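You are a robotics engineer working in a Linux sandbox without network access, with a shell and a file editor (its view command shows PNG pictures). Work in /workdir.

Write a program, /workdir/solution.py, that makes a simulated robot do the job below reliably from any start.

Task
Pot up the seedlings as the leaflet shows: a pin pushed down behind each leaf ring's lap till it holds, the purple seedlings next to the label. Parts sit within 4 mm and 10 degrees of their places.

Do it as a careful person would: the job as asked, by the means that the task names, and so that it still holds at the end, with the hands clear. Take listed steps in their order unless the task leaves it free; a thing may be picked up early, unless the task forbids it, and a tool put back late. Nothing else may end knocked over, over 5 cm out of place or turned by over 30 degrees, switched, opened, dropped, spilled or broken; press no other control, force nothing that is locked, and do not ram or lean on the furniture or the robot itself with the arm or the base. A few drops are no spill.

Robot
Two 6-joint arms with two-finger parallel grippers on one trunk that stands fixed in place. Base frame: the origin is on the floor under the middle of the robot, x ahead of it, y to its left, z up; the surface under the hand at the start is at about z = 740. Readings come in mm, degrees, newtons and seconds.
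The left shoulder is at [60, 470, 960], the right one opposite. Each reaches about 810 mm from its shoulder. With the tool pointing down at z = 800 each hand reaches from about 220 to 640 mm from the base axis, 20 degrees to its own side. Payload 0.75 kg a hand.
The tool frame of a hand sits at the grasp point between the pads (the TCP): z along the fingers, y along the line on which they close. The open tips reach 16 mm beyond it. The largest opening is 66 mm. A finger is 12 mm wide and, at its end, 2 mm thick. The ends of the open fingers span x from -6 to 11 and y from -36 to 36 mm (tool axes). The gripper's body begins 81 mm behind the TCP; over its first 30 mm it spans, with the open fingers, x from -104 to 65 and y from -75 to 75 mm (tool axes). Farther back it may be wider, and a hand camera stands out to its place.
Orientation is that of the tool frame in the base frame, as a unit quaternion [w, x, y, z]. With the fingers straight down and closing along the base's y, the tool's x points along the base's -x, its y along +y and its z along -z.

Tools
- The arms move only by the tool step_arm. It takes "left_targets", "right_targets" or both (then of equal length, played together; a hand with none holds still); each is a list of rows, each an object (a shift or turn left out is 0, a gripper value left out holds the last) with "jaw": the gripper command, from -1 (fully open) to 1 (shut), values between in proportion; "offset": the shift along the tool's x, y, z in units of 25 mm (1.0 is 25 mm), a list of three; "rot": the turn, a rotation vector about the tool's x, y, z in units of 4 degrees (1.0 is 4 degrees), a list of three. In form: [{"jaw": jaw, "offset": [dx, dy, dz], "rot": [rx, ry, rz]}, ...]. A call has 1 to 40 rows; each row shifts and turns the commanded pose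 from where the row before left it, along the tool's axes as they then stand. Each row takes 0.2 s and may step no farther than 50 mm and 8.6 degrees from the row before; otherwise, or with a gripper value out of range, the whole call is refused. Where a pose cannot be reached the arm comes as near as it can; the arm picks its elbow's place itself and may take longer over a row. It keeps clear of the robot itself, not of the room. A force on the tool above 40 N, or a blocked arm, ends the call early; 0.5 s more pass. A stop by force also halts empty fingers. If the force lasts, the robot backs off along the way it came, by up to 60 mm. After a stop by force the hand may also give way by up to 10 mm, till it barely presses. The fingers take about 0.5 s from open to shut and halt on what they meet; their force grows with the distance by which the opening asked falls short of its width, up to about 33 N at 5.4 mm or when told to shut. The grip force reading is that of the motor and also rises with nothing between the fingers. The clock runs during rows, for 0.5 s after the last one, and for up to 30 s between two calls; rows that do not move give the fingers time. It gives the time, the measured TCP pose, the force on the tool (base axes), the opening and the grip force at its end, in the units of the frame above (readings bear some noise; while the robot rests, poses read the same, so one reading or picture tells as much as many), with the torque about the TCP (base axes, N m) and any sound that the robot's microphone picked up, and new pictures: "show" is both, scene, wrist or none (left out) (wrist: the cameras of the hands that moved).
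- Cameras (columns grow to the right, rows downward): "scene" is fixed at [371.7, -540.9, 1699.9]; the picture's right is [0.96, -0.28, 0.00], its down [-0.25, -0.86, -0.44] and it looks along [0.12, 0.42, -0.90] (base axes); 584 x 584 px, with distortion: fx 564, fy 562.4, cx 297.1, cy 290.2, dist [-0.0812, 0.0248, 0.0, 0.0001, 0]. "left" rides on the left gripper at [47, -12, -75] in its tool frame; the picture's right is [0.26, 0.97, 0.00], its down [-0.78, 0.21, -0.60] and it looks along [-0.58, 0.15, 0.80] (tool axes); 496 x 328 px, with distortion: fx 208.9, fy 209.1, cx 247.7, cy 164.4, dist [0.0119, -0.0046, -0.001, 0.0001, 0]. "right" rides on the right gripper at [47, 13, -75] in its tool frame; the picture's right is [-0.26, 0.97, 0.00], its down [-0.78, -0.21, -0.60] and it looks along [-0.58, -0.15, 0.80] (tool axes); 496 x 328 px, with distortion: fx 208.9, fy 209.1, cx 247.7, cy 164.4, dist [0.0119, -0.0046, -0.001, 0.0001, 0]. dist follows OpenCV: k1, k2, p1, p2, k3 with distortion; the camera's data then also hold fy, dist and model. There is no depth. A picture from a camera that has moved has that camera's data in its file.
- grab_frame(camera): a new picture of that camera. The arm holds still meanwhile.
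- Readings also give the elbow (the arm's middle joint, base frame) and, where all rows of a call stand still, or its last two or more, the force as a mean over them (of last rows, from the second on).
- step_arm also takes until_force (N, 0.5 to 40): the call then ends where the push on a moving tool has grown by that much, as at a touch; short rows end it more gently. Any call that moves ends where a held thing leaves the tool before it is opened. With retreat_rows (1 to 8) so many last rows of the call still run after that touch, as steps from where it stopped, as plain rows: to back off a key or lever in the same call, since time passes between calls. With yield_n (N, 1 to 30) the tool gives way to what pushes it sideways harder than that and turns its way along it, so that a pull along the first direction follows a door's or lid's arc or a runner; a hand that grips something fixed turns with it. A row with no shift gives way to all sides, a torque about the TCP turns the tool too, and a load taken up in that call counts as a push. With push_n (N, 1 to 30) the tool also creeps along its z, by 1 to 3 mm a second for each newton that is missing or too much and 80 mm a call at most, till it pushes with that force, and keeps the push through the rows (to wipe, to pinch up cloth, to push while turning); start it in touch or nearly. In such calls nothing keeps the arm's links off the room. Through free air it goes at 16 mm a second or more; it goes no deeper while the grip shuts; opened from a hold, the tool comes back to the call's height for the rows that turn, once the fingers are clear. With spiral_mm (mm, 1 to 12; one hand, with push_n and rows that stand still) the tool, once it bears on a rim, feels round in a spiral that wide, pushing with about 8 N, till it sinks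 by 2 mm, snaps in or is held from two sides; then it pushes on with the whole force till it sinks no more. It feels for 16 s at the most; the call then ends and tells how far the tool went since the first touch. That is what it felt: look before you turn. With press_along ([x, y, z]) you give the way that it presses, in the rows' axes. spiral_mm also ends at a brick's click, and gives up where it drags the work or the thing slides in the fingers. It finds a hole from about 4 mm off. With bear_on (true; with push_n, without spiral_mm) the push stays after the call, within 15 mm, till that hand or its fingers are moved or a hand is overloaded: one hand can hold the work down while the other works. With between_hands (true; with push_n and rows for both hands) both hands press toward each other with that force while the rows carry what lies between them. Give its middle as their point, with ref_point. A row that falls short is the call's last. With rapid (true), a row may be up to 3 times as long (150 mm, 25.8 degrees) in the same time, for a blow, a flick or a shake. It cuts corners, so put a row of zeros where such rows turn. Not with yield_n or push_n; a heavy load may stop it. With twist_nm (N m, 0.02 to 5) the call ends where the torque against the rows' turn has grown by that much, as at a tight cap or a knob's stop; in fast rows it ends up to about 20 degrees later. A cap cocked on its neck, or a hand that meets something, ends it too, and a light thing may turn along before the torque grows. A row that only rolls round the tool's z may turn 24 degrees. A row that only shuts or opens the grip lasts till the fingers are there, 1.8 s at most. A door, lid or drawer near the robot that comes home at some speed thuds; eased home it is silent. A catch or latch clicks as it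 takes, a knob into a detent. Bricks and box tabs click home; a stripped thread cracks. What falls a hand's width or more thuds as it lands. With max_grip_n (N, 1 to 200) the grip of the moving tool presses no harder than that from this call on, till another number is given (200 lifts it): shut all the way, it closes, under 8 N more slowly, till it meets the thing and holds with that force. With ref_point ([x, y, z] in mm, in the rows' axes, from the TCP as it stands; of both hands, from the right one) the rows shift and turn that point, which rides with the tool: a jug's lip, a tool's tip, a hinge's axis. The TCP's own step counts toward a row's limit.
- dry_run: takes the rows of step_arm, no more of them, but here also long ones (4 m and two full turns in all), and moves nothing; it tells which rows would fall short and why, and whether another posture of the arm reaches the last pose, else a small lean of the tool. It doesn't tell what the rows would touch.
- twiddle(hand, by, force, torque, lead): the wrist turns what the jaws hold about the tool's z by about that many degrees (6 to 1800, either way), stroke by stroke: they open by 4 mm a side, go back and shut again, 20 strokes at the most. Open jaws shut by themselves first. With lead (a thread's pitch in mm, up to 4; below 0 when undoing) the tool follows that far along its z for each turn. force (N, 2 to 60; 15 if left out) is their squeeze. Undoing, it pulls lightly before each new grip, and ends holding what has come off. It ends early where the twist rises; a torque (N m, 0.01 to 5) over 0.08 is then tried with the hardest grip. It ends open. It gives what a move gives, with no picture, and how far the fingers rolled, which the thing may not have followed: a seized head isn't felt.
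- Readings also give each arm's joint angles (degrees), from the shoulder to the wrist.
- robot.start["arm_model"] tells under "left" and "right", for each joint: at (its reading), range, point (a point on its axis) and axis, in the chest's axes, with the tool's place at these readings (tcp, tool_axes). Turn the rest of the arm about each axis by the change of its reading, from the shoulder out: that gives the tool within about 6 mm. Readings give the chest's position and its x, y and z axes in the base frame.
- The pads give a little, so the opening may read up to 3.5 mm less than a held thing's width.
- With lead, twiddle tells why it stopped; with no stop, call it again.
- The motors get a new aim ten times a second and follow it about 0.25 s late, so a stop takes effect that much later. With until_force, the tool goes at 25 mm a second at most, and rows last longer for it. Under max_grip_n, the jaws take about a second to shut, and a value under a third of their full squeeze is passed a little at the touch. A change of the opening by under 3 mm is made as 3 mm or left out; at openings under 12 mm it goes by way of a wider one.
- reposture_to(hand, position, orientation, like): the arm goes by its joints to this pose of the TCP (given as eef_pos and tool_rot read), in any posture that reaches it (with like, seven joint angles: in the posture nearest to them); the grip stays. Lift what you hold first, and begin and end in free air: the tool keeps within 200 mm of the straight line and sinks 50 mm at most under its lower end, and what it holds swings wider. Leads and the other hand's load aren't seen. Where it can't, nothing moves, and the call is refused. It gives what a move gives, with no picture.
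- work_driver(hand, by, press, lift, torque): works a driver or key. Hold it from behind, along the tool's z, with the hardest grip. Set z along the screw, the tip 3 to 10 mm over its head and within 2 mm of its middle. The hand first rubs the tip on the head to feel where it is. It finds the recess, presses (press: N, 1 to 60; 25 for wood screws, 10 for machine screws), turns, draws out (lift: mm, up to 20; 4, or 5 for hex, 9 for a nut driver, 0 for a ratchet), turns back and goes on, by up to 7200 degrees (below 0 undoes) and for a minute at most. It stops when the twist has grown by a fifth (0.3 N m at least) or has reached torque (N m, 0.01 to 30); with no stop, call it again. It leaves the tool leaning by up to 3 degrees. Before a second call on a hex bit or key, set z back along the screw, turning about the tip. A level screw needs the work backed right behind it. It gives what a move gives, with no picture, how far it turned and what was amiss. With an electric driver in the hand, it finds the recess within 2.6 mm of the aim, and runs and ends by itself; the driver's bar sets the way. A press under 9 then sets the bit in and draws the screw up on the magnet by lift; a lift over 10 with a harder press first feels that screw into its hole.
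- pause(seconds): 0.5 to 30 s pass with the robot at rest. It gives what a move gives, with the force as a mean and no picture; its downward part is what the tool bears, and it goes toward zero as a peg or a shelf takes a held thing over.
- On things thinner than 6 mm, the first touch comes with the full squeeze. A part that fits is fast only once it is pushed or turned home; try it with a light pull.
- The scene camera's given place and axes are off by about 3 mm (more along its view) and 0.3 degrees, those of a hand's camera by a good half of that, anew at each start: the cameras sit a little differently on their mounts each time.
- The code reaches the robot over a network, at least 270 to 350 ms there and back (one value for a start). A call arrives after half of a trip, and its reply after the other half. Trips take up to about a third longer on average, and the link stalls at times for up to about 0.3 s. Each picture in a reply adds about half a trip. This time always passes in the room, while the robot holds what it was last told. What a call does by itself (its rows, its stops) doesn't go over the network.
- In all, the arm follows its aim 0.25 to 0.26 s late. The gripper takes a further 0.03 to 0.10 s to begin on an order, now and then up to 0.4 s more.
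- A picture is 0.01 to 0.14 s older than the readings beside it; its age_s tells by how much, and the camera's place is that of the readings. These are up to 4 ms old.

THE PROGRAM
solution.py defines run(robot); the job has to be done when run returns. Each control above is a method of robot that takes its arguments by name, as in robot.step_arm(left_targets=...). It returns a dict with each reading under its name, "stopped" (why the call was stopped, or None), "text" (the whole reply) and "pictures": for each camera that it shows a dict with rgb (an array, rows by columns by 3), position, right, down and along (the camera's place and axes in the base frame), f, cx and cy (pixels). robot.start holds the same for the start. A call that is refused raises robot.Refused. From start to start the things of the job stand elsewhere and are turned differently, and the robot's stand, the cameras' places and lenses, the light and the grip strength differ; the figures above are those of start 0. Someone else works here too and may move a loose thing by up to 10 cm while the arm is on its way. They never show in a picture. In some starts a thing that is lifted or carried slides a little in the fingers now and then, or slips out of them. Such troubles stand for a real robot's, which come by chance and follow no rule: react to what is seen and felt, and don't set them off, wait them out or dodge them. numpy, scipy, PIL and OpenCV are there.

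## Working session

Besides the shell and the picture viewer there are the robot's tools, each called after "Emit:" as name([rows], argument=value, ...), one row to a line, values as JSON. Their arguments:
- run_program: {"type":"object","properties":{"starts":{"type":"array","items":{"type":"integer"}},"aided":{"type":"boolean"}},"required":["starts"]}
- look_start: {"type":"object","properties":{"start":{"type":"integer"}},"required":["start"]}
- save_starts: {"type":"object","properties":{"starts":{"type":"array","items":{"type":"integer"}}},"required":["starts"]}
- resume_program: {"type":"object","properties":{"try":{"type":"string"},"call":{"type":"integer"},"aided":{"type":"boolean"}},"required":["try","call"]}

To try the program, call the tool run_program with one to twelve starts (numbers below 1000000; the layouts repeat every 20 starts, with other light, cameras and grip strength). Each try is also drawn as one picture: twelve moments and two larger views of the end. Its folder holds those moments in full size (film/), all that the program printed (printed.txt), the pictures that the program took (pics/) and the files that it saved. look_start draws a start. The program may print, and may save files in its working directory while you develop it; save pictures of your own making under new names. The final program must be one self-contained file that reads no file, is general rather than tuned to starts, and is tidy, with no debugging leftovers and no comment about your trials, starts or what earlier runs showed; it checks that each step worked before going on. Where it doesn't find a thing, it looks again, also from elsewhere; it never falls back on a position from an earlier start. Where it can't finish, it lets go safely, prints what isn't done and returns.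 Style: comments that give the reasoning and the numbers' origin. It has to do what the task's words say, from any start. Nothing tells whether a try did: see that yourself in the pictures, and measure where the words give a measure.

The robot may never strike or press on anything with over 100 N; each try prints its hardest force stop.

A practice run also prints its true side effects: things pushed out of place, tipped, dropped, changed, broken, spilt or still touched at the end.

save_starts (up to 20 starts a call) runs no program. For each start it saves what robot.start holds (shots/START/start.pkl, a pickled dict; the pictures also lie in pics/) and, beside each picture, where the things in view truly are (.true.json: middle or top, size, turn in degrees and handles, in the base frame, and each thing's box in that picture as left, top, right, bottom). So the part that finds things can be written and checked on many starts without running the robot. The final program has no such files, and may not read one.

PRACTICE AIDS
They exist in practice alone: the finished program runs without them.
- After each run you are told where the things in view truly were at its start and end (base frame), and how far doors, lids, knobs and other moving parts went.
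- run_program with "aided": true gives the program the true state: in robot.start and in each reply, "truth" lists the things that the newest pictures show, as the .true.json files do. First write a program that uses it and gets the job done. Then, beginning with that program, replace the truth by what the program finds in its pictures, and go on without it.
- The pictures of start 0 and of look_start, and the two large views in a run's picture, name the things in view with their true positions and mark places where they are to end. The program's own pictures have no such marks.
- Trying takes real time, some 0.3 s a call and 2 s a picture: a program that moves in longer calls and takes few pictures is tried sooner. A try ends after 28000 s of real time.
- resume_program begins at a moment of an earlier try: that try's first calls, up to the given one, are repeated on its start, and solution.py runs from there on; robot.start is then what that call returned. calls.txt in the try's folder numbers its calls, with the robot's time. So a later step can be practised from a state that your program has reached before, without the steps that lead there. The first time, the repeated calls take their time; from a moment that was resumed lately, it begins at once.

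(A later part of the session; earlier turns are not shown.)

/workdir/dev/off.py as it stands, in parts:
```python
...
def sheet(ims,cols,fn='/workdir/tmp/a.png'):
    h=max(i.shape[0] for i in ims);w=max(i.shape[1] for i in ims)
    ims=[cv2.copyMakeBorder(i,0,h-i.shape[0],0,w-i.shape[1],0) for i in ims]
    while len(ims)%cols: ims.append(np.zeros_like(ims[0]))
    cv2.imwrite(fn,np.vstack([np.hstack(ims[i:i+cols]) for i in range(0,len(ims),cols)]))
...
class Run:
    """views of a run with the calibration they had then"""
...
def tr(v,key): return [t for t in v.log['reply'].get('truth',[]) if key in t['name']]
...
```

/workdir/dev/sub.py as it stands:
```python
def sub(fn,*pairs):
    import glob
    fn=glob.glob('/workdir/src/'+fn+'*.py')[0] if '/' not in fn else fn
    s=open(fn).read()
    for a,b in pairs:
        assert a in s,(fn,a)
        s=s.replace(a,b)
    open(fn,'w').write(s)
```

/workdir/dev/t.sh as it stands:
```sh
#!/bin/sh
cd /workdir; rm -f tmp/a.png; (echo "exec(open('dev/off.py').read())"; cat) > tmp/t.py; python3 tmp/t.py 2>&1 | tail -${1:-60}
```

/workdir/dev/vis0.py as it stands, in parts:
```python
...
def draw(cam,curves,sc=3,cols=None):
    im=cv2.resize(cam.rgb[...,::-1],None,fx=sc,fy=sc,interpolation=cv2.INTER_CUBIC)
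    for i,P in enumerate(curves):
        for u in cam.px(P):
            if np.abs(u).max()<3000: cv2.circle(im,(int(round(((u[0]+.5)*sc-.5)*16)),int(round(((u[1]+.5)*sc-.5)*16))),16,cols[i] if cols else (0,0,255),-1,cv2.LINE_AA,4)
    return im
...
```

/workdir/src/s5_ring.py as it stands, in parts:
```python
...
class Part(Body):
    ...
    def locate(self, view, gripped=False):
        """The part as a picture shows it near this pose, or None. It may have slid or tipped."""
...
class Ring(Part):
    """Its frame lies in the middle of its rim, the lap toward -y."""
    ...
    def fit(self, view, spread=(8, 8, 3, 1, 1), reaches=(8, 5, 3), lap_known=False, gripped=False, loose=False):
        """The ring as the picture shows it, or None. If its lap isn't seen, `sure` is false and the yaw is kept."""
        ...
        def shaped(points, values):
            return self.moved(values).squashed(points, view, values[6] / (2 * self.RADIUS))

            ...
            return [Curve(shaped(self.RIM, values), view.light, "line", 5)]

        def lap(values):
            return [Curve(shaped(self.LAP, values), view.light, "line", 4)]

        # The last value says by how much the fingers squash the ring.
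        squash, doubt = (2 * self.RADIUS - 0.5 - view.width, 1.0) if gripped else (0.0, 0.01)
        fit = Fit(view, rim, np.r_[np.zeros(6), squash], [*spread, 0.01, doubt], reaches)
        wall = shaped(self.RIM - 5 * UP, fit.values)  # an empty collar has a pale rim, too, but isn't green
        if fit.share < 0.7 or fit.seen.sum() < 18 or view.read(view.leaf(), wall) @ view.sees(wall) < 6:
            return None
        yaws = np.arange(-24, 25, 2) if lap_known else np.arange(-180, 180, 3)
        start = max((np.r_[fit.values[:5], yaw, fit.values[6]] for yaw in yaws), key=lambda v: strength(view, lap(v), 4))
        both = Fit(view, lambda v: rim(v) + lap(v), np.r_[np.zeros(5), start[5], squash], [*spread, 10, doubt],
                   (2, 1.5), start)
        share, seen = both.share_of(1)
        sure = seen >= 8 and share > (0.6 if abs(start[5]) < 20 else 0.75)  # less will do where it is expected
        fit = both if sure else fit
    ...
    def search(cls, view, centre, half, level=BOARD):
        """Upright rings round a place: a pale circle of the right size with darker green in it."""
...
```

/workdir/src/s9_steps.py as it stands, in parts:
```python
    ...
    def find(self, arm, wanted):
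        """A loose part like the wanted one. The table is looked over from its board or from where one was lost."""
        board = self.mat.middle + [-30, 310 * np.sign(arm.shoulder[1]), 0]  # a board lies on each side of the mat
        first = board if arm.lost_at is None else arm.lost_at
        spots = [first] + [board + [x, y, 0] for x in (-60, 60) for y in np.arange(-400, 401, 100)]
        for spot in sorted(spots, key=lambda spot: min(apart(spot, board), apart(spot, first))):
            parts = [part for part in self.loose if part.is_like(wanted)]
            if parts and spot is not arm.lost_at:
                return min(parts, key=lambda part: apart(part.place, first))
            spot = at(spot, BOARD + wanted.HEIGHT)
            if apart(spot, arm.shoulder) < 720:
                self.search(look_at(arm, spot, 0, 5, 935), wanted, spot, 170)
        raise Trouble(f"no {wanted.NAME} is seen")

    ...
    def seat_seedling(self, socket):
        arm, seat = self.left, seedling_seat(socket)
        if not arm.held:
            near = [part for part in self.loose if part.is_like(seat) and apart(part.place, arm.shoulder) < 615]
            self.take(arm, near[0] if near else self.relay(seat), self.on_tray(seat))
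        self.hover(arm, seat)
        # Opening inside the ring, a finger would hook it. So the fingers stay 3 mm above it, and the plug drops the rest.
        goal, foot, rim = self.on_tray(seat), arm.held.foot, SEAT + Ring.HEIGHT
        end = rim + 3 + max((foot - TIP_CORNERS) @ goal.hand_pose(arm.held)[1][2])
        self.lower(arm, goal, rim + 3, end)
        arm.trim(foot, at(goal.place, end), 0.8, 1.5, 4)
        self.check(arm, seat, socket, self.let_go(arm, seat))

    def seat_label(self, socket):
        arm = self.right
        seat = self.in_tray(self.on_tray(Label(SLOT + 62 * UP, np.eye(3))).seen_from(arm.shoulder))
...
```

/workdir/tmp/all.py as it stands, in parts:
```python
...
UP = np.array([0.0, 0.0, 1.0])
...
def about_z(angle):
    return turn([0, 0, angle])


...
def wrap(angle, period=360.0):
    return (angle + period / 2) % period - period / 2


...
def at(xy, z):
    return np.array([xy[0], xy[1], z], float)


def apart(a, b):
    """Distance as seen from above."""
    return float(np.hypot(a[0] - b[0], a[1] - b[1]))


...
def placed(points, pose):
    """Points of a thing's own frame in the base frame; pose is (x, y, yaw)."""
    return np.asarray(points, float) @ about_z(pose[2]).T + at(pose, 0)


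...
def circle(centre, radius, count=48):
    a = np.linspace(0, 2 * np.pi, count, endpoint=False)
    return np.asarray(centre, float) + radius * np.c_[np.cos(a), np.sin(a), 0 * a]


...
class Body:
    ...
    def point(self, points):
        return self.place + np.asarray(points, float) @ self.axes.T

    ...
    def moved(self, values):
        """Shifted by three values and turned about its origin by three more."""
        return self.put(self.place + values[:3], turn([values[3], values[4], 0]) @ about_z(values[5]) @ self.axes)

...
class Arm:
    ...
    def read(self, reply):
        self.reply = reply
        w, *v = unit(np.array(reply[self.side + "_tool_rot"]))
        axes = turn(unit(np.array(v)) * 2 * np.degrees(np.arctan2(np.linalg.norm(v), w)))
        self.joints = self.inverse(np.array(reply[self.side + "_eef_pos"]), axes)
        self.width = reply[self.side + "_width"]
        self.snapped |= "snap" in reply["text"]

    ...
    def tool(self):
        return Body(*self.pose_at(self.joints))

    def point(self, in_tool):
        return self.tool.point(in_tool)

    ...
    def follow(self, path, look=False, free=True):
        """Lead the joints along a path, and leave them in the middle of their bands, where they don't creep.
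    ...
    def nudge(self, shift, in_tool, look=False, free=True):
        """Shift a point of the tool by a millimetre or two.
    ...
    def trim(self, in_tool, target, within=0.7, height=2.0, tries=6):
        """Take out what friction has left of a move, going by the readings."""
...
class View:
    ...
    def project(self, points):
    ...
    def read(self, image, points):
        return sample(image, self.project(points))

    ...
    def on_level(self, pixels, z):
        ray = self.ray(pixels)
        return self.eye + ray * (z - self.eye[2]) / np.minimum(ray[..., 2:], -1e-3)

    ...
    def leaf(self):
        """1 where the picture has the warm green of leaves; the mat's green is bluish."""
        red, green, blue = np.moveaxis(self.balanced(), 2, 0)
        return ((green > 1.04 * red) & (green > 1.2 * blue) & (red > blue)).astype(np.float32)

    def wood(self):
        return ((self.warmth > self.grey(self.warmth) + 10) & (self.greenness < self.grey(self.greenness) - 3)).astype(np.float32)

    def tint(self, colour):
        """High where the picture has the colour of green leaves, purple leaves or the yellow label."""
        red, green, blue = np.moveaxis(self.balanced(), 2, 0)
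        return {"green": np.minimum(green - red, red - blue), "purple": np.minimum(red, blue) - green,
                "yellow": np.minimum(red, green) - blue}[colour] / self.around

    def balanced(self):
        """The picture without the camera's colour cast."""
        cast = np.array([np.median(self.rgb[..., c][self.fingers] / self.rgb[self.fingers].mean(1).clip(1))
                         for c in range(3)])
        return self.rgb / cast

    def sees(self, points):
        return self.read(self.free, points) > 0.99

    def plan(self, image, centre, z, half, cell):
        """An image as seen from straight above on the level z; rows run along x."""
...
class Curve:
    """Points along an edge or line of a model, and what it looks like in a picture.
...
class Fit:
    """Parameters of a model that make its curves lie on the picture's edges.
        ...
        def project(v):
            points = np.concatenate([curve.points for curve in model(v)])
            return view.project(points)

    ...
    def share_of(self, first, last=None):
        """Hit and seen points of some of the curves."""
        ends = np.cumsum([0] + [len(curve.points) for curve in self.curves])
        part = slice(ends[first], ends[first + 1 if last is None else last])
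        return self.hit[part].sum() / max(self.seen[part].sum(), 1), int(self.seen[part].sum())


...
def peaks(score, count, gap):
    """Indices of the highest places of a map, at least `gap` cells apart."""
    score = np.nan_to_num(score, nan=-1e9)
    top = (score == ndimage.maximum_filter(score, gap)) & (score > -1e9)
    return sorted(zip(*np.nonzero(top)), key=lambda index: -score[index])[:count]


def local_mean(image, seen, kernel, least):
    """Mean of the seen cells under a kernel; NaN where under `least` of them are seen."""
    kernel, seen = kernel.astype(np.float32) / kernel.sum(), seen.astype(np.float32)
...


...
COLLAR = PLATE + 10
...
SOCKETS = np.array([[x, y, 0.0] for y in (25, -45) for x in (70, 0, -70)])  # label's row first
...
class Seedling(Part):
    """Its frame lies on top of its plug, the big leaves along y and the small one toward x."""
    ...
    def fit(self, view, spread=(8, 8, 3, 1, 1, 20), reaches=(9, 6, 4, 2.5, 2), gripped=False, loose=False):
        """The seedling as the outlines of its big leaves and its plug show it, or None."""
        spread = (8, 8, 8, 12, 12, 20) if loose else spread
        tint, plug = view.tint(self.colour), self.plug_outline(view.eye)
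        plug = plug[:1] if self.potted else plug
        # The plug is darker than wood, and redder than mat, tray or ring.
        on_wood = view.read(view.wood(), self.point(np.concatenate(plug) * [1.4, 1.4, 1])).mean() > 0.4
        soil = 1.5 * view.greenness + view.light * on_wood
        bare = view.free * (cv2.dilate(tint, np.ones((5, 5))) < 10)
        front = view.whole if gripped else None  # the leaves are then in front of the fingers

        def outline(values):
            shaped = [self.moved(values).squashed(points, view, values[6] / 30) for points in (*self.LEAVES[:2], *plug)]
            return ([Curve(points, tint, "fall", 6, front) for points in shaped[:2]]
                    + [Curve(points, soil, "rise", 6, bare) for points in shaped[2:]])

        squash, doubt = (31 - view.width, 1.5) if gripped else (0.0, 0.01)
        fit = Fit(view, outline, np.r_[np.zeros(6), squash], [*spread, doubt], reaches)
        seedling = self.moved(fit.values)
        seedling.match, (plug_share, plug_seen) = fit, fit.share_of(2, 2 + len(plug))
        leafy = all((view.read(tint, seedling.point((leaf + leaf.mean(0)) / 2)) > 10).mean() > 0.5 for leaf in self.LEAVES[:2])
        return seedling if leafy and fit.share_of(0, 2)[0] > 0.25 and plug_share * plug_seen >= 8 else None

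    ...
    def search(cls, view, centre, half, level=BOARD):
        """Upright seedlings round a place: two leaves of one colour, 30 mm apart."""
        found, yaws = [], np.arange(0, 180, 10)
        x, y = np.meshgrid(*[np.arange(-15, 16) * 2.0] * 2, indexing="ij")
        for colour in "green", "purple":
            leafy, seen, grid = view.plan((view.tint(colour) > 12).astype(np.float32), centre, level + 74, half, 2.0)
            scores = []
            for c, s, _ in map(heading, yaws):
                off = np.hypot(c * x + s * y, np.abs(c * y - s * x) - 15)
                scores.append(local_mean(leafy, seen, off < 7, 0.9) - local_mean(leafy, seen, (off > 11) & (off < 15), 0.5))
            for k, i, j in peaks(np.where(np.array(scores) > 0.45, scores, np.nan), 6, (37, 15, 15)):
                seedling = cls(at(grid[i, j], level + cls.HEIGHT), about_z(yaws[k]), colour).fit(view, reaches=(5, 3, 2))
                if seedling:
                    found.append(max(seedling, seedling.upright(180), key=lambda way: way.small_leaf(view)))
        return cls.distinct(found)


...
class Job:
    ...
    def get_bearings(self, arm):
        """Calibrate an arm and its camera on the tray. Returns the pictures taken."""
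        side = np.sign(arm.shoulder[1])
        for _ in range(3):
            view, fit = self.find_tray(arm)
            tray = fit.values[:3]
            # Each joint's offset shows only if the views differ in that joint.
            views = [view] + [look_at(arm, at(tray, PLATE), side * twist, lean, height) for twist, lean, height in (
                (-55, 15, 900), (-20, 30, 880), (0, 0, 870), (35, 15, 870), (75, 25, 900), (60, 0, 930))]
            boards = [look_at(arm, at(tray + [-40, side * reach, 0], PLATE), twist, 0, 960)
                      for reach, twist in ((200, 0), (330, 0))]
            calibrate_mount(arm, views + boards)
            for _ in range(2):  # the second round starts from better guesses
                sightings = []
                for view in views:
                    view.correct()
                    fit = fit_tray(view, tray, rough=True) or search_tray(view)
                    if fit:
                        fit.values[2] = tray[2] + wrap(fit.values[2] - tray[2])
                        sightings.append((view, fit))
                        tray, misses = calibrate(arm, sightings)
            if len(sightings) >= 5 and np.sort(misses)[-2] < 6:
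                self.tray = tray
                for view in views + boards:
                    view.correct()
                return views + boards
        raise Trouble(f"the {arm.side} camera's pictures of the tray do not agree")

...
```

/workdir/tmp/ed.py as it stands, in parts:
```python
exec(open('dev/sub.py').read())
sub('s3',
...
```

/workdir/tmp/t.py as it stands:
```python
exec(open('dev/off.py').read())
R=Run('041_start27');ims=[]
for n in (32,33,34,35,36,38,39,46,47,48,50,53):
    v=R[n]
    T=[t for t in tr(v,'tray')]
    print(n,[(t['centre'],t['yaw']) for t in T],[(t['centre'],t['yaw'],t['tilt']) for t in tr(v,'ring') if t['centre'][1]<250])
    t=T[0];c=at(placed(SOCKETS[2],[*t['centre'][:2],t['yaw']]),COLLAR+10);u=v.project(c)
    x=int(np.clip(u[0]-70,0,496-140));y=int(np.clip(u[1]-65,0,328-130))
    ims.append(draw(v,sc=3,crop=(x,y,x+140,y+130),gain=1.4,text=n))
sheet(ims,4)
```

```bash
cd /workdir && dev/t.sh <<'E'
R=Run('045_start31');ims=[draw(R[n],sc=1,text=n) for n in (110,111)]
R=Run('045_start32');ims+=[draw(R[n],sc=1,text=n) for n in (47,51,61,62)]
sheet(ims,3)
for n in list(range(47,60))+[99]:
    v=R[n];c=np.array([363.5,477.5,782.]);u=v.project(c)
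    if not v.sees(c[None])[0]: print(n,'unseen');continue
    ridge = v.light - cv2.GaussianBlur(v.light, (0, 0), 1.6)
    ridge, seen, grid = v.plan(np.clip(ridge, 0, 8), c, 782, 60, 1.0)
    leaf = v.plan(v.leaf(), c, 782, 60, 1.0)[0]
    radius = np.hypot(*np.meshgrid(*[np.arange(-22, 23)] * 2))
    a=local_mean(ridge, seen, np.abs(radius - 18.25) < 1.3, 0.6);b=local_mean(leaf, seen, radius < 21, 0.5)
    i=peaks(a*b,1,25)[0]
    r=Ring(grid[i],np.eye(3));f=Fit(v,lambda x:[Curve(r.moved(x).point(Ring.RIM),v.light,'line',5)],np.zeros(6),(3,3,3,1,1,.01),(4,3,2))
    print(n,u.round(),grid[i],'ridge %.2f leaf %.2f'%(a[i],b[i]),'share %.2f'%f.share,f.seen.sum(),bool(r.fit(v,(3,3,3,1,1),(4,3,2))))
E
```

```text
47 unseen
48 [297.  47.] [363.5 478.5 782. ] ridge 5.97 leaf 0.10 share 1.00 60 False
49 unseen
50 [407.   6.] [367.5 477.5 782. ] ridge 2.12 leaf 0.39 share 1.00 32 True
51 [206.  24.] [362.5 477.5 782. ] ridge 5.38 leaf 0.10 share 1.00 47 False
52 unseen
53 unseen
54 unseen
55 unseen
56 unseen
57 unseen
58 unseen
59 unseen
99 [203.  26.] [362.5 477.5 782. ] ridge 5.06 leaf 0.10 share 0.98 51 True
```

View /workdir/tmp/a.png

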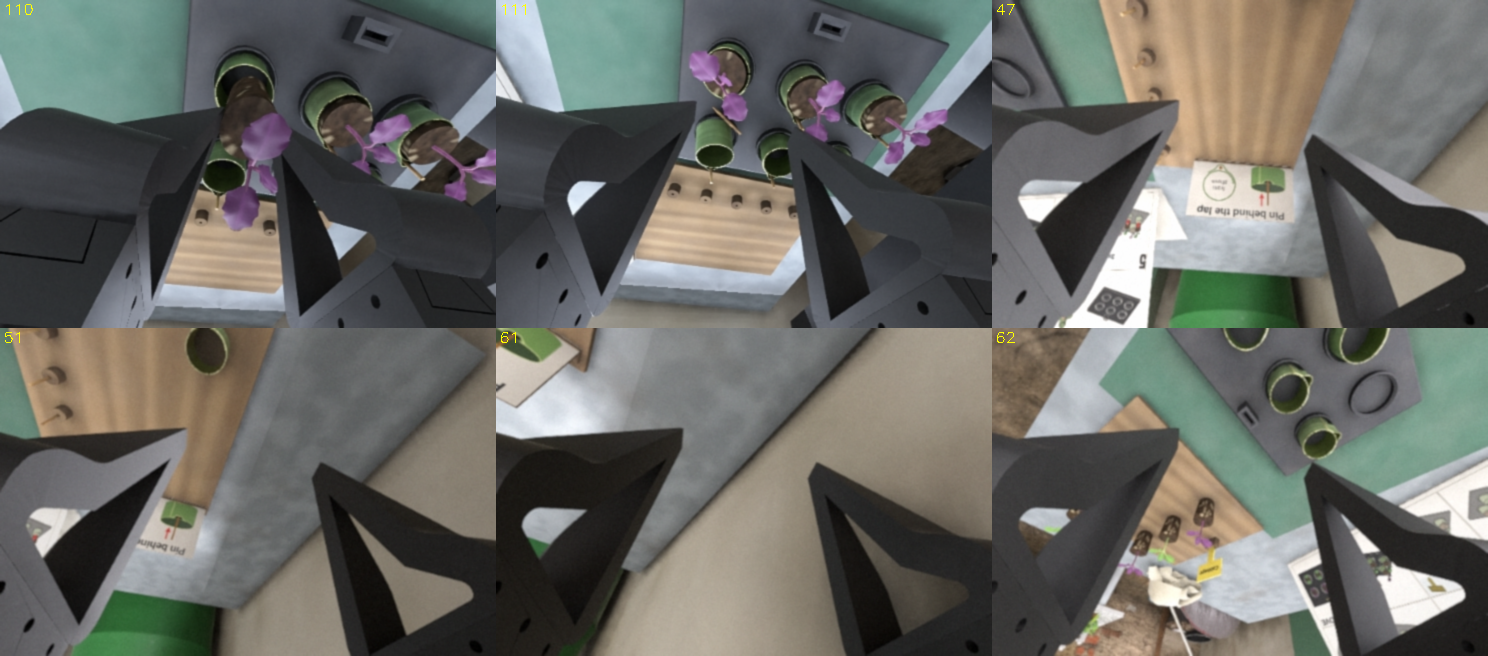

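```bash
cd /workdir && python3 - <<'E'
import glob,re,numpy as np
rows=[]
for d in sorted(glob.glob('runs/04[015]_*')):
    L=open(d+'/dbg.txt').read().split('\n')
    for i,l in enumerate(L):
        if '_follow/let_go/seat_seedling' in l and L[i-1].startswith(' trim'):
            m=np.array(re.search(r'-> \[(.*?)\]',L[i-1])[1].split(),float)
            c=next(x for x in L[i:] if x.startswith('check'))
            mm=re.match(r"check \('seedling', (\d), \(array\(\[(.*?)\]\), (\S+), (\S+)\)",c)
            rows.append((m[2],np.hypot(*m[:2]),float(mm[3]) if mm else 99,d[5:]))
rows.sort()
print(len(rows));print(np.percentile([r[0] for r in rows],[1,10,50,90,99]),np.percentile([r[1] for r in rows],[50,90,99]))
for r in rows[:5]+rows[-12:]: print('low %.1f side %.1f yaw %.1f %s'%r)
print([('%.1f %.1f %.1f %s'%r) for r in rows if abs(r[2])>3])
E
sed 's/array//g; s/np\.//g' runs/045_start29/dbg.txt | grep -m1 -B9 -A16 "check TROUBLE" | grep -v "  view" | cut -c1-170
```

```text
118
[-2.2689 -1.163  -0.115   1.272   2.7441] [0.55458951 0.95497553 2.59111892]
low -2.8 side 1.0 yaw 4.7 045_start39
low -2.4 side 0.8 yaw -0.8 045_start39
low -1.6 side 0.5 yaw 0.5 045_start35
low -1.5 side 0.6 yaw -0.4 040_start36
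low -1.4 side 0.5 yaw 0.4 040_start19
low 1.3 side 0.4 yaw -0.5 045_start35
low 1.3 side 0.6 yaw 0.2 040_start36
low 1.3 side 0.4 yaw -0.1 040_start36
low 1.4 side 0.1 yaw 0.6 040_start21
low 1.4 side 1.8 yaw 0.8 040_start21
low 1.4 side 0.6 yaw 1.4 040_start33
low 1.4 side 0.2 yaw -0.7 045_start32
low 1.5 side 0.4 yaw 0.2 045_start38
low 1.5 side 0.7 yaw -0.7 040_start19
low 2.5 side 0.7 yaw -0.4 045_start28
low 2.8 side 3.3 yaw -1.8 045_start38
low 3.5 side 0.2 yaw 99.0 045_start31
['-2.8 1.0 4.7 045_start39', '-1.2 0.2 99.0 045_start29', '0.6 0.5 -3.3 040_start36', '3.5 0.2 99.0 045_start31']
carry (([3. , 0.4, 8.1]), ([22.6,  1.2,  0.9]), 'sh 0.63', 'w', 26.6)
track_tray (0.2, ([ 383.8,  109.2, -179.1]))
 trim [ 0.41 -0.33  0.39] -> [ 0.41 -0.33  0.39] 0.0s
 trim [ 0.99 -1.76 -0.55] -> [ 0.21 -0.   -1.16] 4.8s
track_tray (0.7, ([ 384. ,  109.4, -179.3]))
track_tray (0.7, ([ 383.7,  109.3, -179.1]))
check TROUBLE the seedling sits 1.9 mm and 7 degrees off
FAILED seedling 3 the seedling sits 1.9 mm and 7 degrees off
## seedling 3 t=1129
 trim [ 1.64 -1.1  -0.04] -> [ 0.29  0.43 -0.05] 1.6s
take ('seedling', 'at', (([313.5, 153.3, 796. ]), -172.1, 0.0), 'true', ([314.0, 151.0, 795.0], -172.0, 1), 'lean 1', 'w', 26.6)
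carry (([ 3.9, -0.5, 11.5]), ([ 0.2, -0.1, -0.1]), 'sh 0.78', 'w', 26.6)
track_tray (1.3, ([ 384.1,  110. , -179.3]))
carry (([ 3.9, -0.5, 11.5]), ([-0. ,  0.2, -0.2]), 'sh 0.78', 'w', 26.6)
track_tray (0.7, ([ 383.9,  109.6, -179.2]))
 trim [-1.14  0.47 -0.77] -> [ 1.19 -0.81 -0.72] 9.7s
```

```bash
cd /workdir && python3 - <<'E'
exec(open('dev/sub.py').read())
sub('s9',('''        arm.trim(foot, at(goal.place, end), 0.8, 1.5, 4)
''','''        arm.trim(foot, at(goal.place, end), 0.8, 1.5, 4)
        for _ in range(5):
            if arm.point(foot)[2] < end - 1.5:  # the last step has overshot
                arm.nudge(at(goal.place, end) - arm.point(foot), foot)
'''),
('''        board = self.mat.middle + [-30, 310 * np.sign(arm.shoulder[1]), 0]  # a board lies on each side of the mat
        first = board if arm.lost_at is None else arm.lost_at
        spots = [first] + [board + [x, y, 0] for x in (-60, 60) for y in np.arange(-400, 401, 100)]
''','''        side = np.sign(arm.shoulder[1])
        board = self.mat.middle + [-30, 310 * side, 0]  # a board lies on each side of the mat
        first = board if arm.lost_at is None else arm.lost_at
        # Outward the hand stays over the board: its camera sees the table's end from there, and a wall may follow.
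        spots = [first] + [board + [x, y * side, 0] for x in (-100, 40) for y in range(40, -400, -100)]
'''))
sub('s5',('''        wall = shaped(self.RIM - 5 * UP, fit.values)  # an empty collar has a pale rim, too, but isn't green
''','''        # An empty collar has a pale rim, too, but no green wall. Seen from above, only the wall's lower part shows.
        wall = shaped(np.r_[self.RIM - 5 * UP, self.RIM - 20 * UP], fit.values)
'''))
E
dev/t.sh 60 <<'E'
import collections
tot=collections.Counter()
for name in ('045_start32','045_start28','045_start30','045_start35','045_start39','045_start37','045_start34','045_start38'):
    R=Run(name);c=collections.Counter()
    for n,l in enumerate(R.log):
        if l['side']!='left' or not('look_at/find' in l['tag'] or 'see_tray' in l['tag']) or (name=='045_start32' and 62<n<95) or l['reply']['time']>700: continue
        v=R[n];cen=v.on_level(np.array([248.,70]),782)
        F=Ring.search(v,cen,170);T=[np.array(t['centre']) for t in tr(v,'ring')]
        T=[t for t in T if np.abs(t-cen)[:2].max()<150]
        vis=[t for t in T if v.sees(circle(at(t,t[2]+17),19,16)).mean()>0.8]
        c['vis']+=len(vis);miss=[t for t in vis if not any(apart(f.place,t)<18 for f in F)];c['miss']+=len(miss)
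        false=[f for f in F if not any(apart(f.place,np.array(t['centre']))<18 for t in tr(v,'ring'))];c['false']+=len(false)
        if miss or false: print(name,n,miss,[(f.place,round(f.match.share,2)) for f in false])
    tot+=c
print(tot)
E
```

```text
045_start39 22 [array([394., 403., 765.])] []
045_start39 36 [array([310., 404., 765.])] []
045_start39 46 [array([310., 404., 765.])] []
Counter({'vis': 68, 'miss': 3})
```

```bash
cd /workdir && dev/t.sh 60 <<'E'
R=Run('045_start39');ims=[]
for n,c in ((22,[394,403,782.]),(36,[310,404,782.]),(46,[310,404,782.])):
    v=R[n];c=np.array(c);u=v.project(c)
    ridge = v.light - cv2.GaussianBlur(v.light, (0, 0), 1.6)
    ridge, seen, grid = v.plan(np.clip(ridge, 0, 8), c, 782, 40, 1.0)
    leaf = v.plan(v.leaf(), c, 782, 40, 1.0)[0]
    radius = np.hypot(*np.meshgrid(*[np.arange(-22, 23)] * 2))
    a=local_mean(ridge, seen, np.abs(radius - 18.25) < 1.3, 0.6);b=local_mean(leaf, seen, radius < 21, 0.5);b2=local_mean(leaf, seen, np.abs(radius-18)<3, 0.5)
    i=peaks(a,1,25)[0];k=peaks(a*b,1,25)[0]
    r=Ring(grid[i],np.eye(3));f=Fit(v,lambda x:[Curve(r.moved(x).point(Ring.RIM),v.light,'line',5)],np.zeros(6),(3,3,3,1,1,.01),(4,3,2))
    wall=r.moved(f.values).point(np.r_[Ring.RIM-5*UP,Ring.RIM-20*UP])
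    print(n,u.round(),grid[i],grid[k],'ridge %.2f leaf %.2f %.2f'%(a[i],b[i],b2[i]),'share %.2f'%f.share,f.seen.sum(),v.read(v.leaf(),wall)@v.sees(wall),bool(r.fit(v,(3,3,3,1,1),(4,3,2))))
    x,y=int(np.clip(u[0]-50,0,396)),int(np.clip(u[1]-40,0,248));im=draw(v,sc=3,crop=(x,y,x+100,y+80),text=n);ims.append(im)
    ims.append(cv2.resize(np.dstack([v.leaf()[y:y+80,x:x+100]*255]*3).astype(np.uint8),None,fx=3,fy=3,interpolation=0))
sheet(ims,6)
E
```

```text
22 [278.  64.] [394. 407. 782.] [393. 406. 782.] ridge 5.07 leaf 0.04 0.02 share 1.00 60 11.446885 True
36 [277.  29.] [311. 407. 782.] [311. 407. 782.] ridge 4.75 leaf 0.02 0.04 share 1.00 60 6.3599596 True
46 [277.  35.] [311. 407. 782.] [310. 407. 782.] ridge 4.81 leaf 0.04 0.03 share 1.00 60 14.060362 True
```

View /workdir/tmp/a.png

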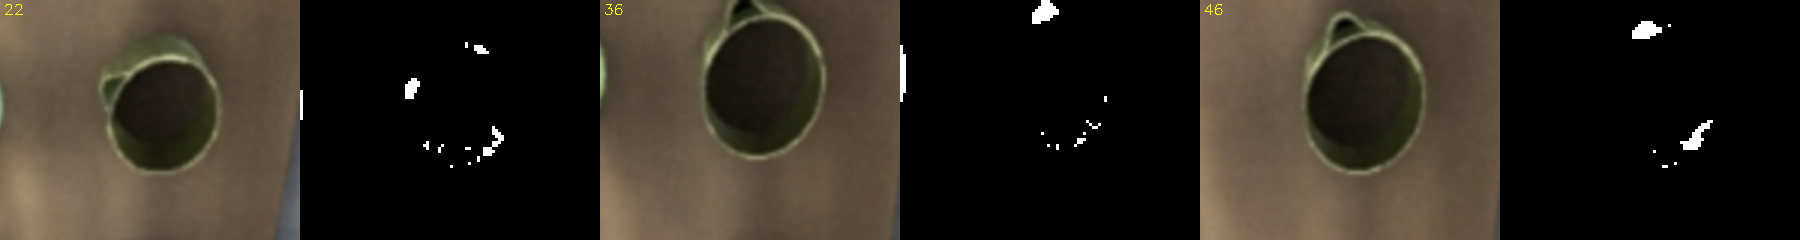

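```bash
cd /workdir && grep -n "leaf()" src/*.py | cut -c1-80; dev/t.sh 60 <<'E'
for name in ('045_start32','045_start28','045_start30','045_start35','045_start39','045_start37','045_start34','045_start38','045_start29','045_start31','041_start27'):
    R=Run(name);W=[];E=[];Wd=[];O=[]
    for n,l in enumerate(R.log):
        if l['side']!='left' or not('look_at/find' in l['tag'] or 'see_tray' in l['tag'] or 'take/seat_ring' in l['tag'] or 'let_go/seat_ring' in l['tag']) or l['reply']['time']>450: continue
        v=R[n];r,g,b=np.moveaxis(v.balanced(),2,0);m=(2*g/(r+b+1)*(r>b)).astype(np.float32)
        T=[np.array(t['centre']) for t in tr(v,'ring')]
        for t in T:
            ring=Ring(t+17*UP,np.eye(3))
            f=Fit(v,lambda x:[Curve(ring.moved(x).point(Ring.RIM),v.light,'line',5)],np.zeros(6),(8,8,3,1,1,.01),(8,5,3))
            if f.share>0.85 and f.seen.sum()>50:
                wall=ring.moved(f.values).point(np.r_[Ring.RIM-5*UP,Ring.RIM-20*UP]);W.append(np.sort(v.read(m,wall)*v.sees(wall))[-20]);O.append(v.read(v.leaf(),wall)@v.sees(wall))
        for t in tr(v,'tray'):
            for s in placed(SOCKETS,[*t['centre'][:2],t['yaw']]):
                if all(apart(s,x)>25 for x in T):
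                    wall=np.r_[circle(at(s,COLLAR),22,60),circle(at(s,COLLAR-15),22,60)]
                    if v.sees(wall).mean()>.8: E.append(np.sort(v.read(m,wall)*v.sees(wall))[-10])
        w=(v.wood()>0)&(v.free>0)
        if w.sum()>5000: Wd.append(np.percentile(m[w],90))
    print(name,len(W),'wall min %.2f med %.2f'%(min(W),np.median(W)),'old min %.0f'%min(O),'collar',np.sort(E)[-3:],'wood %.2f'%max(Wd))
E
```

```text
src/s5_ring.py:110:        if fit.share < 0.7 or fit.seen.sum() < 18 or view.rea
src/s5_ring.py:137:        leaf = view.plan(view.leaf(), centre, level + cls.HEI
045_start32 31 wall min 1.30 med 1.44 old min 23 collar [0. 0. 0.] wood 1.06
045_start28 27 wall min 1.39 med 1.55 old min 28 collar [0.02 0.03 0.22] wood 1.04
045_start30 24 wall min 1.46 med 1.54 old min 49 collar [0.   0.29 0.96] wood 1.08
045_start35 22 wall min 1.42 med 1.53 old min 38 collar [0.77 0.82 0.83] wood 1.07
045_start39 29 wall min 1.32 med 1.50 old min 6 collar [0.76 0.82 0.98] wood 1.04
045_start37 26 wall min 1.42 med 1.52 old min 28 collar [0.63 0.72 0.83] wood 1.14
045_start34 26 wall min 1.29 med 1.45 old min 23 collar [0.42 0.45 0.96] wood 1.05
045_start38 24 wall min 1.44 med 1.50 old min 59 collar [0.53 0.55 0.76] wood 1.17
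045_start29 27 wall min 1.38 med 1.51 old min 33 collar [0.18 0.75 0.8 ] wood 1.04
045_start31 18 wall min 1.38 med 1.51 old min 37 collar [0.06 0.12 0.32] wood 1.03
041_start27 25 wall min 1.41 med 1.47 old min 40 collar [0.06 0.2  0.59] wood 1.04
```

```bash
cd /workdir && python3 - <<'E'
exec(open('dev/sub.py').read())
sub('s3',('''        """1 where the picture has the warm green of leaves; the mat's green is bluish."""''',
'''        """1 where the picture has the warm green of leaves: wood has no more green than the mean of its red and
        blue, and the mat's green is bluish."""'''),
('''((green > 1.04 * red) & (green > 1.2 * blue) & (red > blue))''','''((green > 1.2 * (red + blue) / 2) & (red > blue))'''))
E
dev/t.sh 60 <<'E'
import collections
tot=collections.Counter()
for name in [d[5:] for d in sorted(glob.glob('runs/045_*'))]:
    R=Run(name);c=collections.Counter()
    for n,l in enumerate(R.log):
        if not('look_at/find' in l['tag']) or (name=='045_start32' and 62<n<95): continue
        K,key,h=(Ring,'ring',17) if l['side']=='left' else (Seedling,'seedl',33)
        v=R[n];cen=v.on_level(np.array([248.,70]),782)
        F=K.search(v,cen,170);A=[np.array(t['centre']) for t in tr(v,key)]
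        T=[t for t in A if np.abs(t-cen)[:2].max()<150]
        vis=[t for t in T if v.sees(circle(at(t,t[2]+h),22,16)).mean()>0.9 and v.sees(circle(t,16,16)).mean()>0.7]
        c[key]+=len(vis);miss=[t for t in vis if not any(apart(f.place,t)<18 for f in F)];c[key+'miss']+=len(miss)
        false=[f for f in F if not any(apart(f.place,t)<18 for t in A)];c[key+'false']+=len(false)
        if miss or false: print(name,n,miss,[(f.place,round(f.match.share,2)) for f in false])
    tot+=c
print(tot)
E
```

```text
045_start37 91 [array([ 346., -155.,  789.])] []
045_start37 99 [array([ 346., -155.,  789.])] []
045_start37 131 [array([ 346., -155.,  789.])] []
045_start37 144 [] [(array([ 543.72, -244.49,  787.3 ]), np.float64(0.33))]
045_start38 82 [array([ 334., -134.,  789.])] []
Counter({'seedl': 70, 'ring': 69, 'seedlmiss': 4, 'seedlfalse': 1})
```

```bash
cd /workdir && dev/t.sh 60 <<'E'
S=[]
for name in [d[5:] for d in sorted(glob.glob('runs/045_*'))]:
    R=Run(name)
    for n,l in enumerate(R.log):
        if not('take/relay' in l['tag'] or 'take/seat_seedling' in l['tag'] or ('find' in l['tag'] and l['side']=='right') or 'let_go/seat_seedling' in l['tag'] or ('check' in l['tag'] and l['reply']['time']>1250)): continue
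        v=R[n]
        for t in tr(v,'seedl'):
            c=np.array(t['centre'])
            if v.sees(circle(at(c,c[2]+33),24,16)).mean()<0.95 or not v.sees(c[None])[0] or apart(c,v.tool.place)>(150 if 'find' in l['tag'] else 45): continue
            s=Seedling(c-UP,about_z(t['yaw']),t['name'].split()[0],c[2]>793).fit(v)
            S.append((s.match.share if s else 0,s.match.share_of(0,2)[0] if s else 0,name,n,l['tag'][8:],t['name'][:5]))
S.sort();print(len(S),sum(s[0]==0 for s in S))
for s in S[:22]: print('%.2f %.2f %s %d %s %s'%s)
R=Run('045_start37');ims=[]
for n,c in ((91,[346,-155,800.]),(131,[346,-155,800.]),(144,[543,-244,800.])):
    v=R[n];u=v.project(np.array(c));x,y=int(np.clip(u[0]-50,0,396)),int(np.clip(u[1]-40,0,248));ims.append(draw(v,sc=3,crop=(x,y,x+100,y+80),text=n))
    ims.append(cv2.resize(np.dstack([np.clip(v.tint('green')[y:y+80,x:x+100]*10,0,255)]*3).astype(np.uint8),None,fx=3,fy=3,interpolation=0))
sheet(ims,6)
E
```

```text
225 13
0.00 0.00 045_start30 127 let_go/seat_seedling green
0.00 0.00 045_start30 138 let_go/seat_seedling green
0.00 0.00 045_start30 156 let_go/seat_seedling green
0.00 0.00 045_start32 161 take/seat_seedling purpl
0.00 0.00 045_start32 169 take/seat_seedling green
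0.00 0.00 045_start32 177 take/seat_seedling green
0.00 0.00 045_start32 185 take/seat_seedling green
0.00 0.00 045_start34 149 look_at/check purpl
0.00 0.00 045_start34 150 look_at/check purpl
0.00 0.00 045_start34 151 look_at/check green
0.00 0.00 045_start37 91 look_at/find green
0.00 0.00 045_start37 99 look_at/find green
0.00 0.00 045_start37 131 look_at/find green
0.62 0.55 045_start30 169 look_at/check green
0.62 0.62 045_start38 90 take/relay purpl
0.64 0.60 045_start31 103 take/relay purpl
0.64 0.70 045_start38 120 take/relay green
0.66 0.60 045_start28 111 let_go/seat_seedling purpl
0.66 0.68 045_start38 106 take/relay green
0.67 0.72 045_start38 98 look_at/find green
0.69 0.62 045_start35 91 take/relay purpl
0.71 0.70 045_start30 128 take/relay green
```

View /workdir/tmp/a.png

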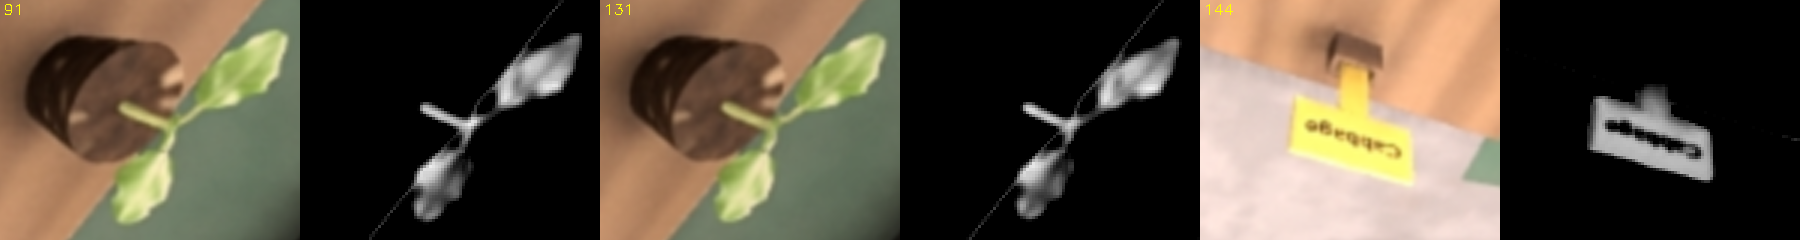

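```bash
cd /workdir && python3 - <<'E'
exec(open('dev/sub.py').read())
sub('s7',('''(leaf + leaf.mean(0)) / 2)) > 10).mean() > 0.5''','''(leaf + leaf.mean(0)) / 2)) > 5).mean() > 0.5'''),
('''                if seedling:
''','''                if seedling and seedling.match.share > 0.45:  # overexposed, the label's plate looks green, too
'''))
E
dev/t.sh 60 <<'E'
S=[]
for name in [d[5:] for d in sorted(glob.glob('runs/045_*'))]+['041_start25','041_start26']:
    R=Run(name)
    for n,l in enumerate(R.log):
        if not('take/relay' in l['tag'] or 'take/seat_seedling' in l['tag'] or ('find' in l['tag'] and l['side']=='right') or 'let_go/seat_seedling' in l['tag'] or ('check' in l['tag'] and l['reply']['time']>1250)): continue
        v=R[n]
        for t in tr(v,'seedl'):
            c=np.array(t['centre'])
            if v.sees(circle(at(c,c[2]+33),24,16)).mean()<0.95 or not v.sees(c[None])[0] or apart(c,v.tool.place)>(150 if 'find' in l['tag'] else 45): continue
            s=Seedling(c-UP,about_z(t['yaw']),t['name'].split()[0],c[2]>793).locate(v)
            m=min(np.median(v.read(v.tint(s.colour),s.point((leaf+leaf.mean(0))/2))) for leaf in s.LEAVES[:2]) if s else 0
            S.append((m,s.match.share if s else 0,wrap(s.yaw-t['yaw']) if s else 0,name,n,l['tag'][8:],t['name'][:5]))
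S.sort();print(len(S),sum(s[0]==0 for s in S))
for s in S[:16]: print('%.1f %.2f %.1f %s %d %s %s'%s)
print(min(s[0] for s in S if s[-1]=='purpl'))
E
```

```text
282 1
0.0 0.00 0.0 045_start30 138 let_go/seat_seedling green
6.6 0.56 0.7 045_start30 156 let_go/seat_seedling green
8.8 0.69 -0.4 045_start37 99 look_at/find green
9.2 0.71 -0.3 045_start37 131 look_at/find green
10.1 0.71 -1.4 045_start37 91 look_at/find green
10.9 0.71 0.6 045_start30 127 let_go/seat_seedling green
11.0 0.74 -0.2 045_start38 82 look_at/find green
11.5 0.74 -1.0 045_start38 97 look_at/find green
12.9 0.88 -0.0 041_start26 113 look_at/find green
13.3 0.76 -1.0 045_start28 122 let_go/seat_seedling green
13.3 0.85 0.4 041_start26 104 look_at/find green
13.4 0.90 0.0 041_start26 122 look_at/find green
14.2 0.77 0.6 045_start30 132 take/seat_seedling green
14.7 0.82 0.0 045_start30 120 take/seat_seedling green
15.1 0.82 -0.1 045_start30 149 take/seat_seedling green
17.4 0.74 -1.4 041_start26 147 let_go/seat_seedling green
18.944324
```

```bash
cd /workdir && dev/t.sh 60 <<'E'
R=Run('045_start30');ims=[]
def alt(v,k):
    r,g,b=np.moveaxis(v.balanced(),2,0);return np.minimum(g-r+k*(r-b),r-b)/v.around
for n in (138,156):
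    v=R[n];c=min((np.array(t['centre']) for t in tr(v,'seedl')),key=lambda c:apart(c,v.tool.place));u=v.project(c+15*UP);x,y=int(np.clip(u[0]-65,0,366)),int(np.clip(u[1]-55,0,218));ims.append(draw(v,sc=3,crop=(x,y,x+130,y+110),text=n))
    for im in (v.tint('green'),alt(v,.25),alt(v,.4)): ims.append(cv2.resize(np.dstack([np.clip(im[y:y+110,x:x+130]*6,0,255)]*3).astype(np.uint8),None,fx=3,fy=3,interpolation=0))
sheet(ims,4)
E
grep -A7 "view 138 " runs/045_start30/dbg.txt | cut -c1-120
```

```text
  view 138 _follow/let_go/seat_seedling t=1366
  view 139 _follow/look_at/check t=1378
track_tray (1.4, array([ 337.8,   31.2, -178.9]))
check ('seedling', 4, (array([  0.4, -45.2, 795.3]), -2.1, 0.3), 'true', ([336.0, 70.0, 795.0], 179.0, 0), 'tray', [([33
## seedling 5 t=1378
  view 140 _follow/look_at/find t=1387
  view 141 _follow/look_at/find t=1390
  view 142 _follow/look_at/find t=1393
```

View /workdir/tmp/a.png

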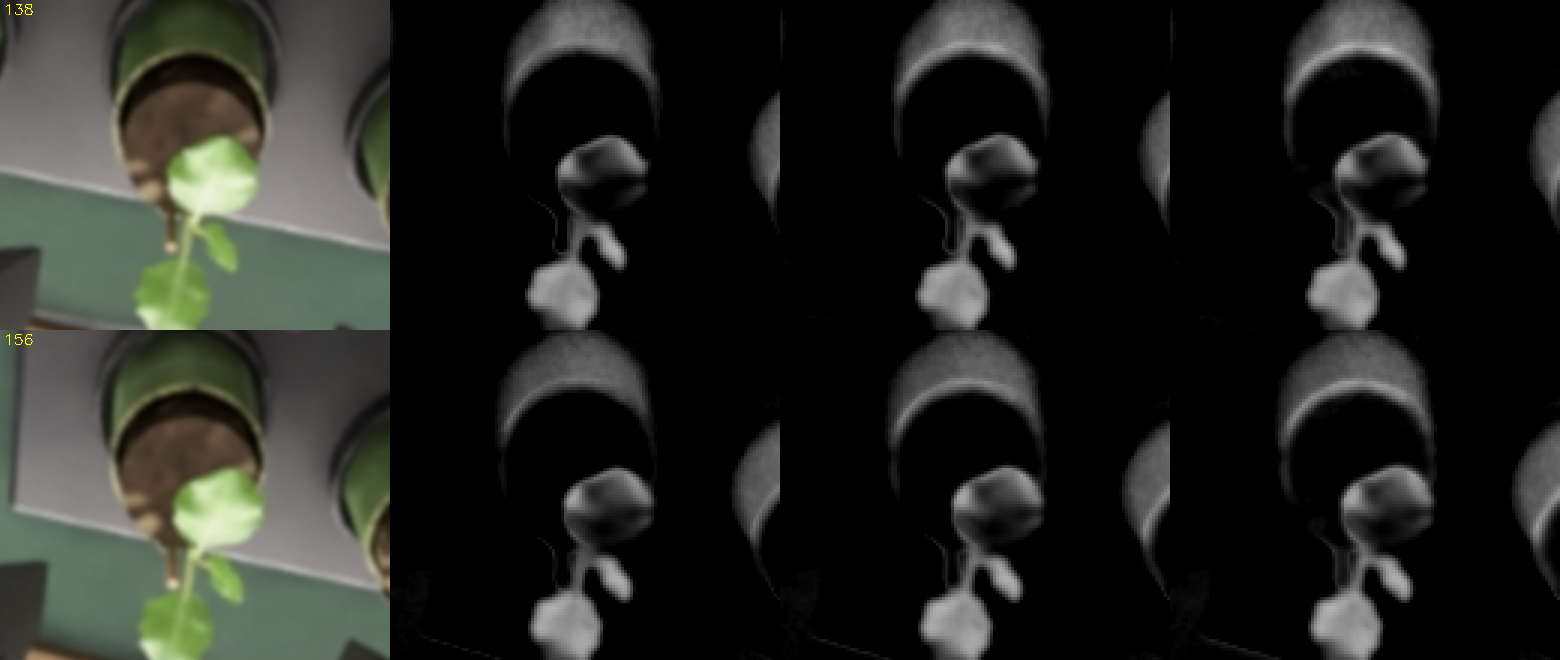

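```bash
cd /workdir && cat dev/mk.sh && dev/mk.sh e20 && wc -l src/*.py solution.py && python3 -c "import ast;ast.parse(open('solution.py').read())"
```

```text
#!/bin/sh
cd /workdir; cat src/s*.py > solution.py; [ -n "$1" ] && cat dev/dbg.py dev/$1.py >> solution.py; python3 -m py_compile solution.py && echo built
built
   162 src/s1_base.py
   335 src/s2_arm.py
   262 src/s3_view.py
   162 src/s4_tray.py
   143 src/s5_ring.py
    67 src/s6_pin.py
   142 src/s7_plant.py
   217 src/s8_job.py
   349 src/s9_steps.py
  1955 solution.py
  3794 total
```

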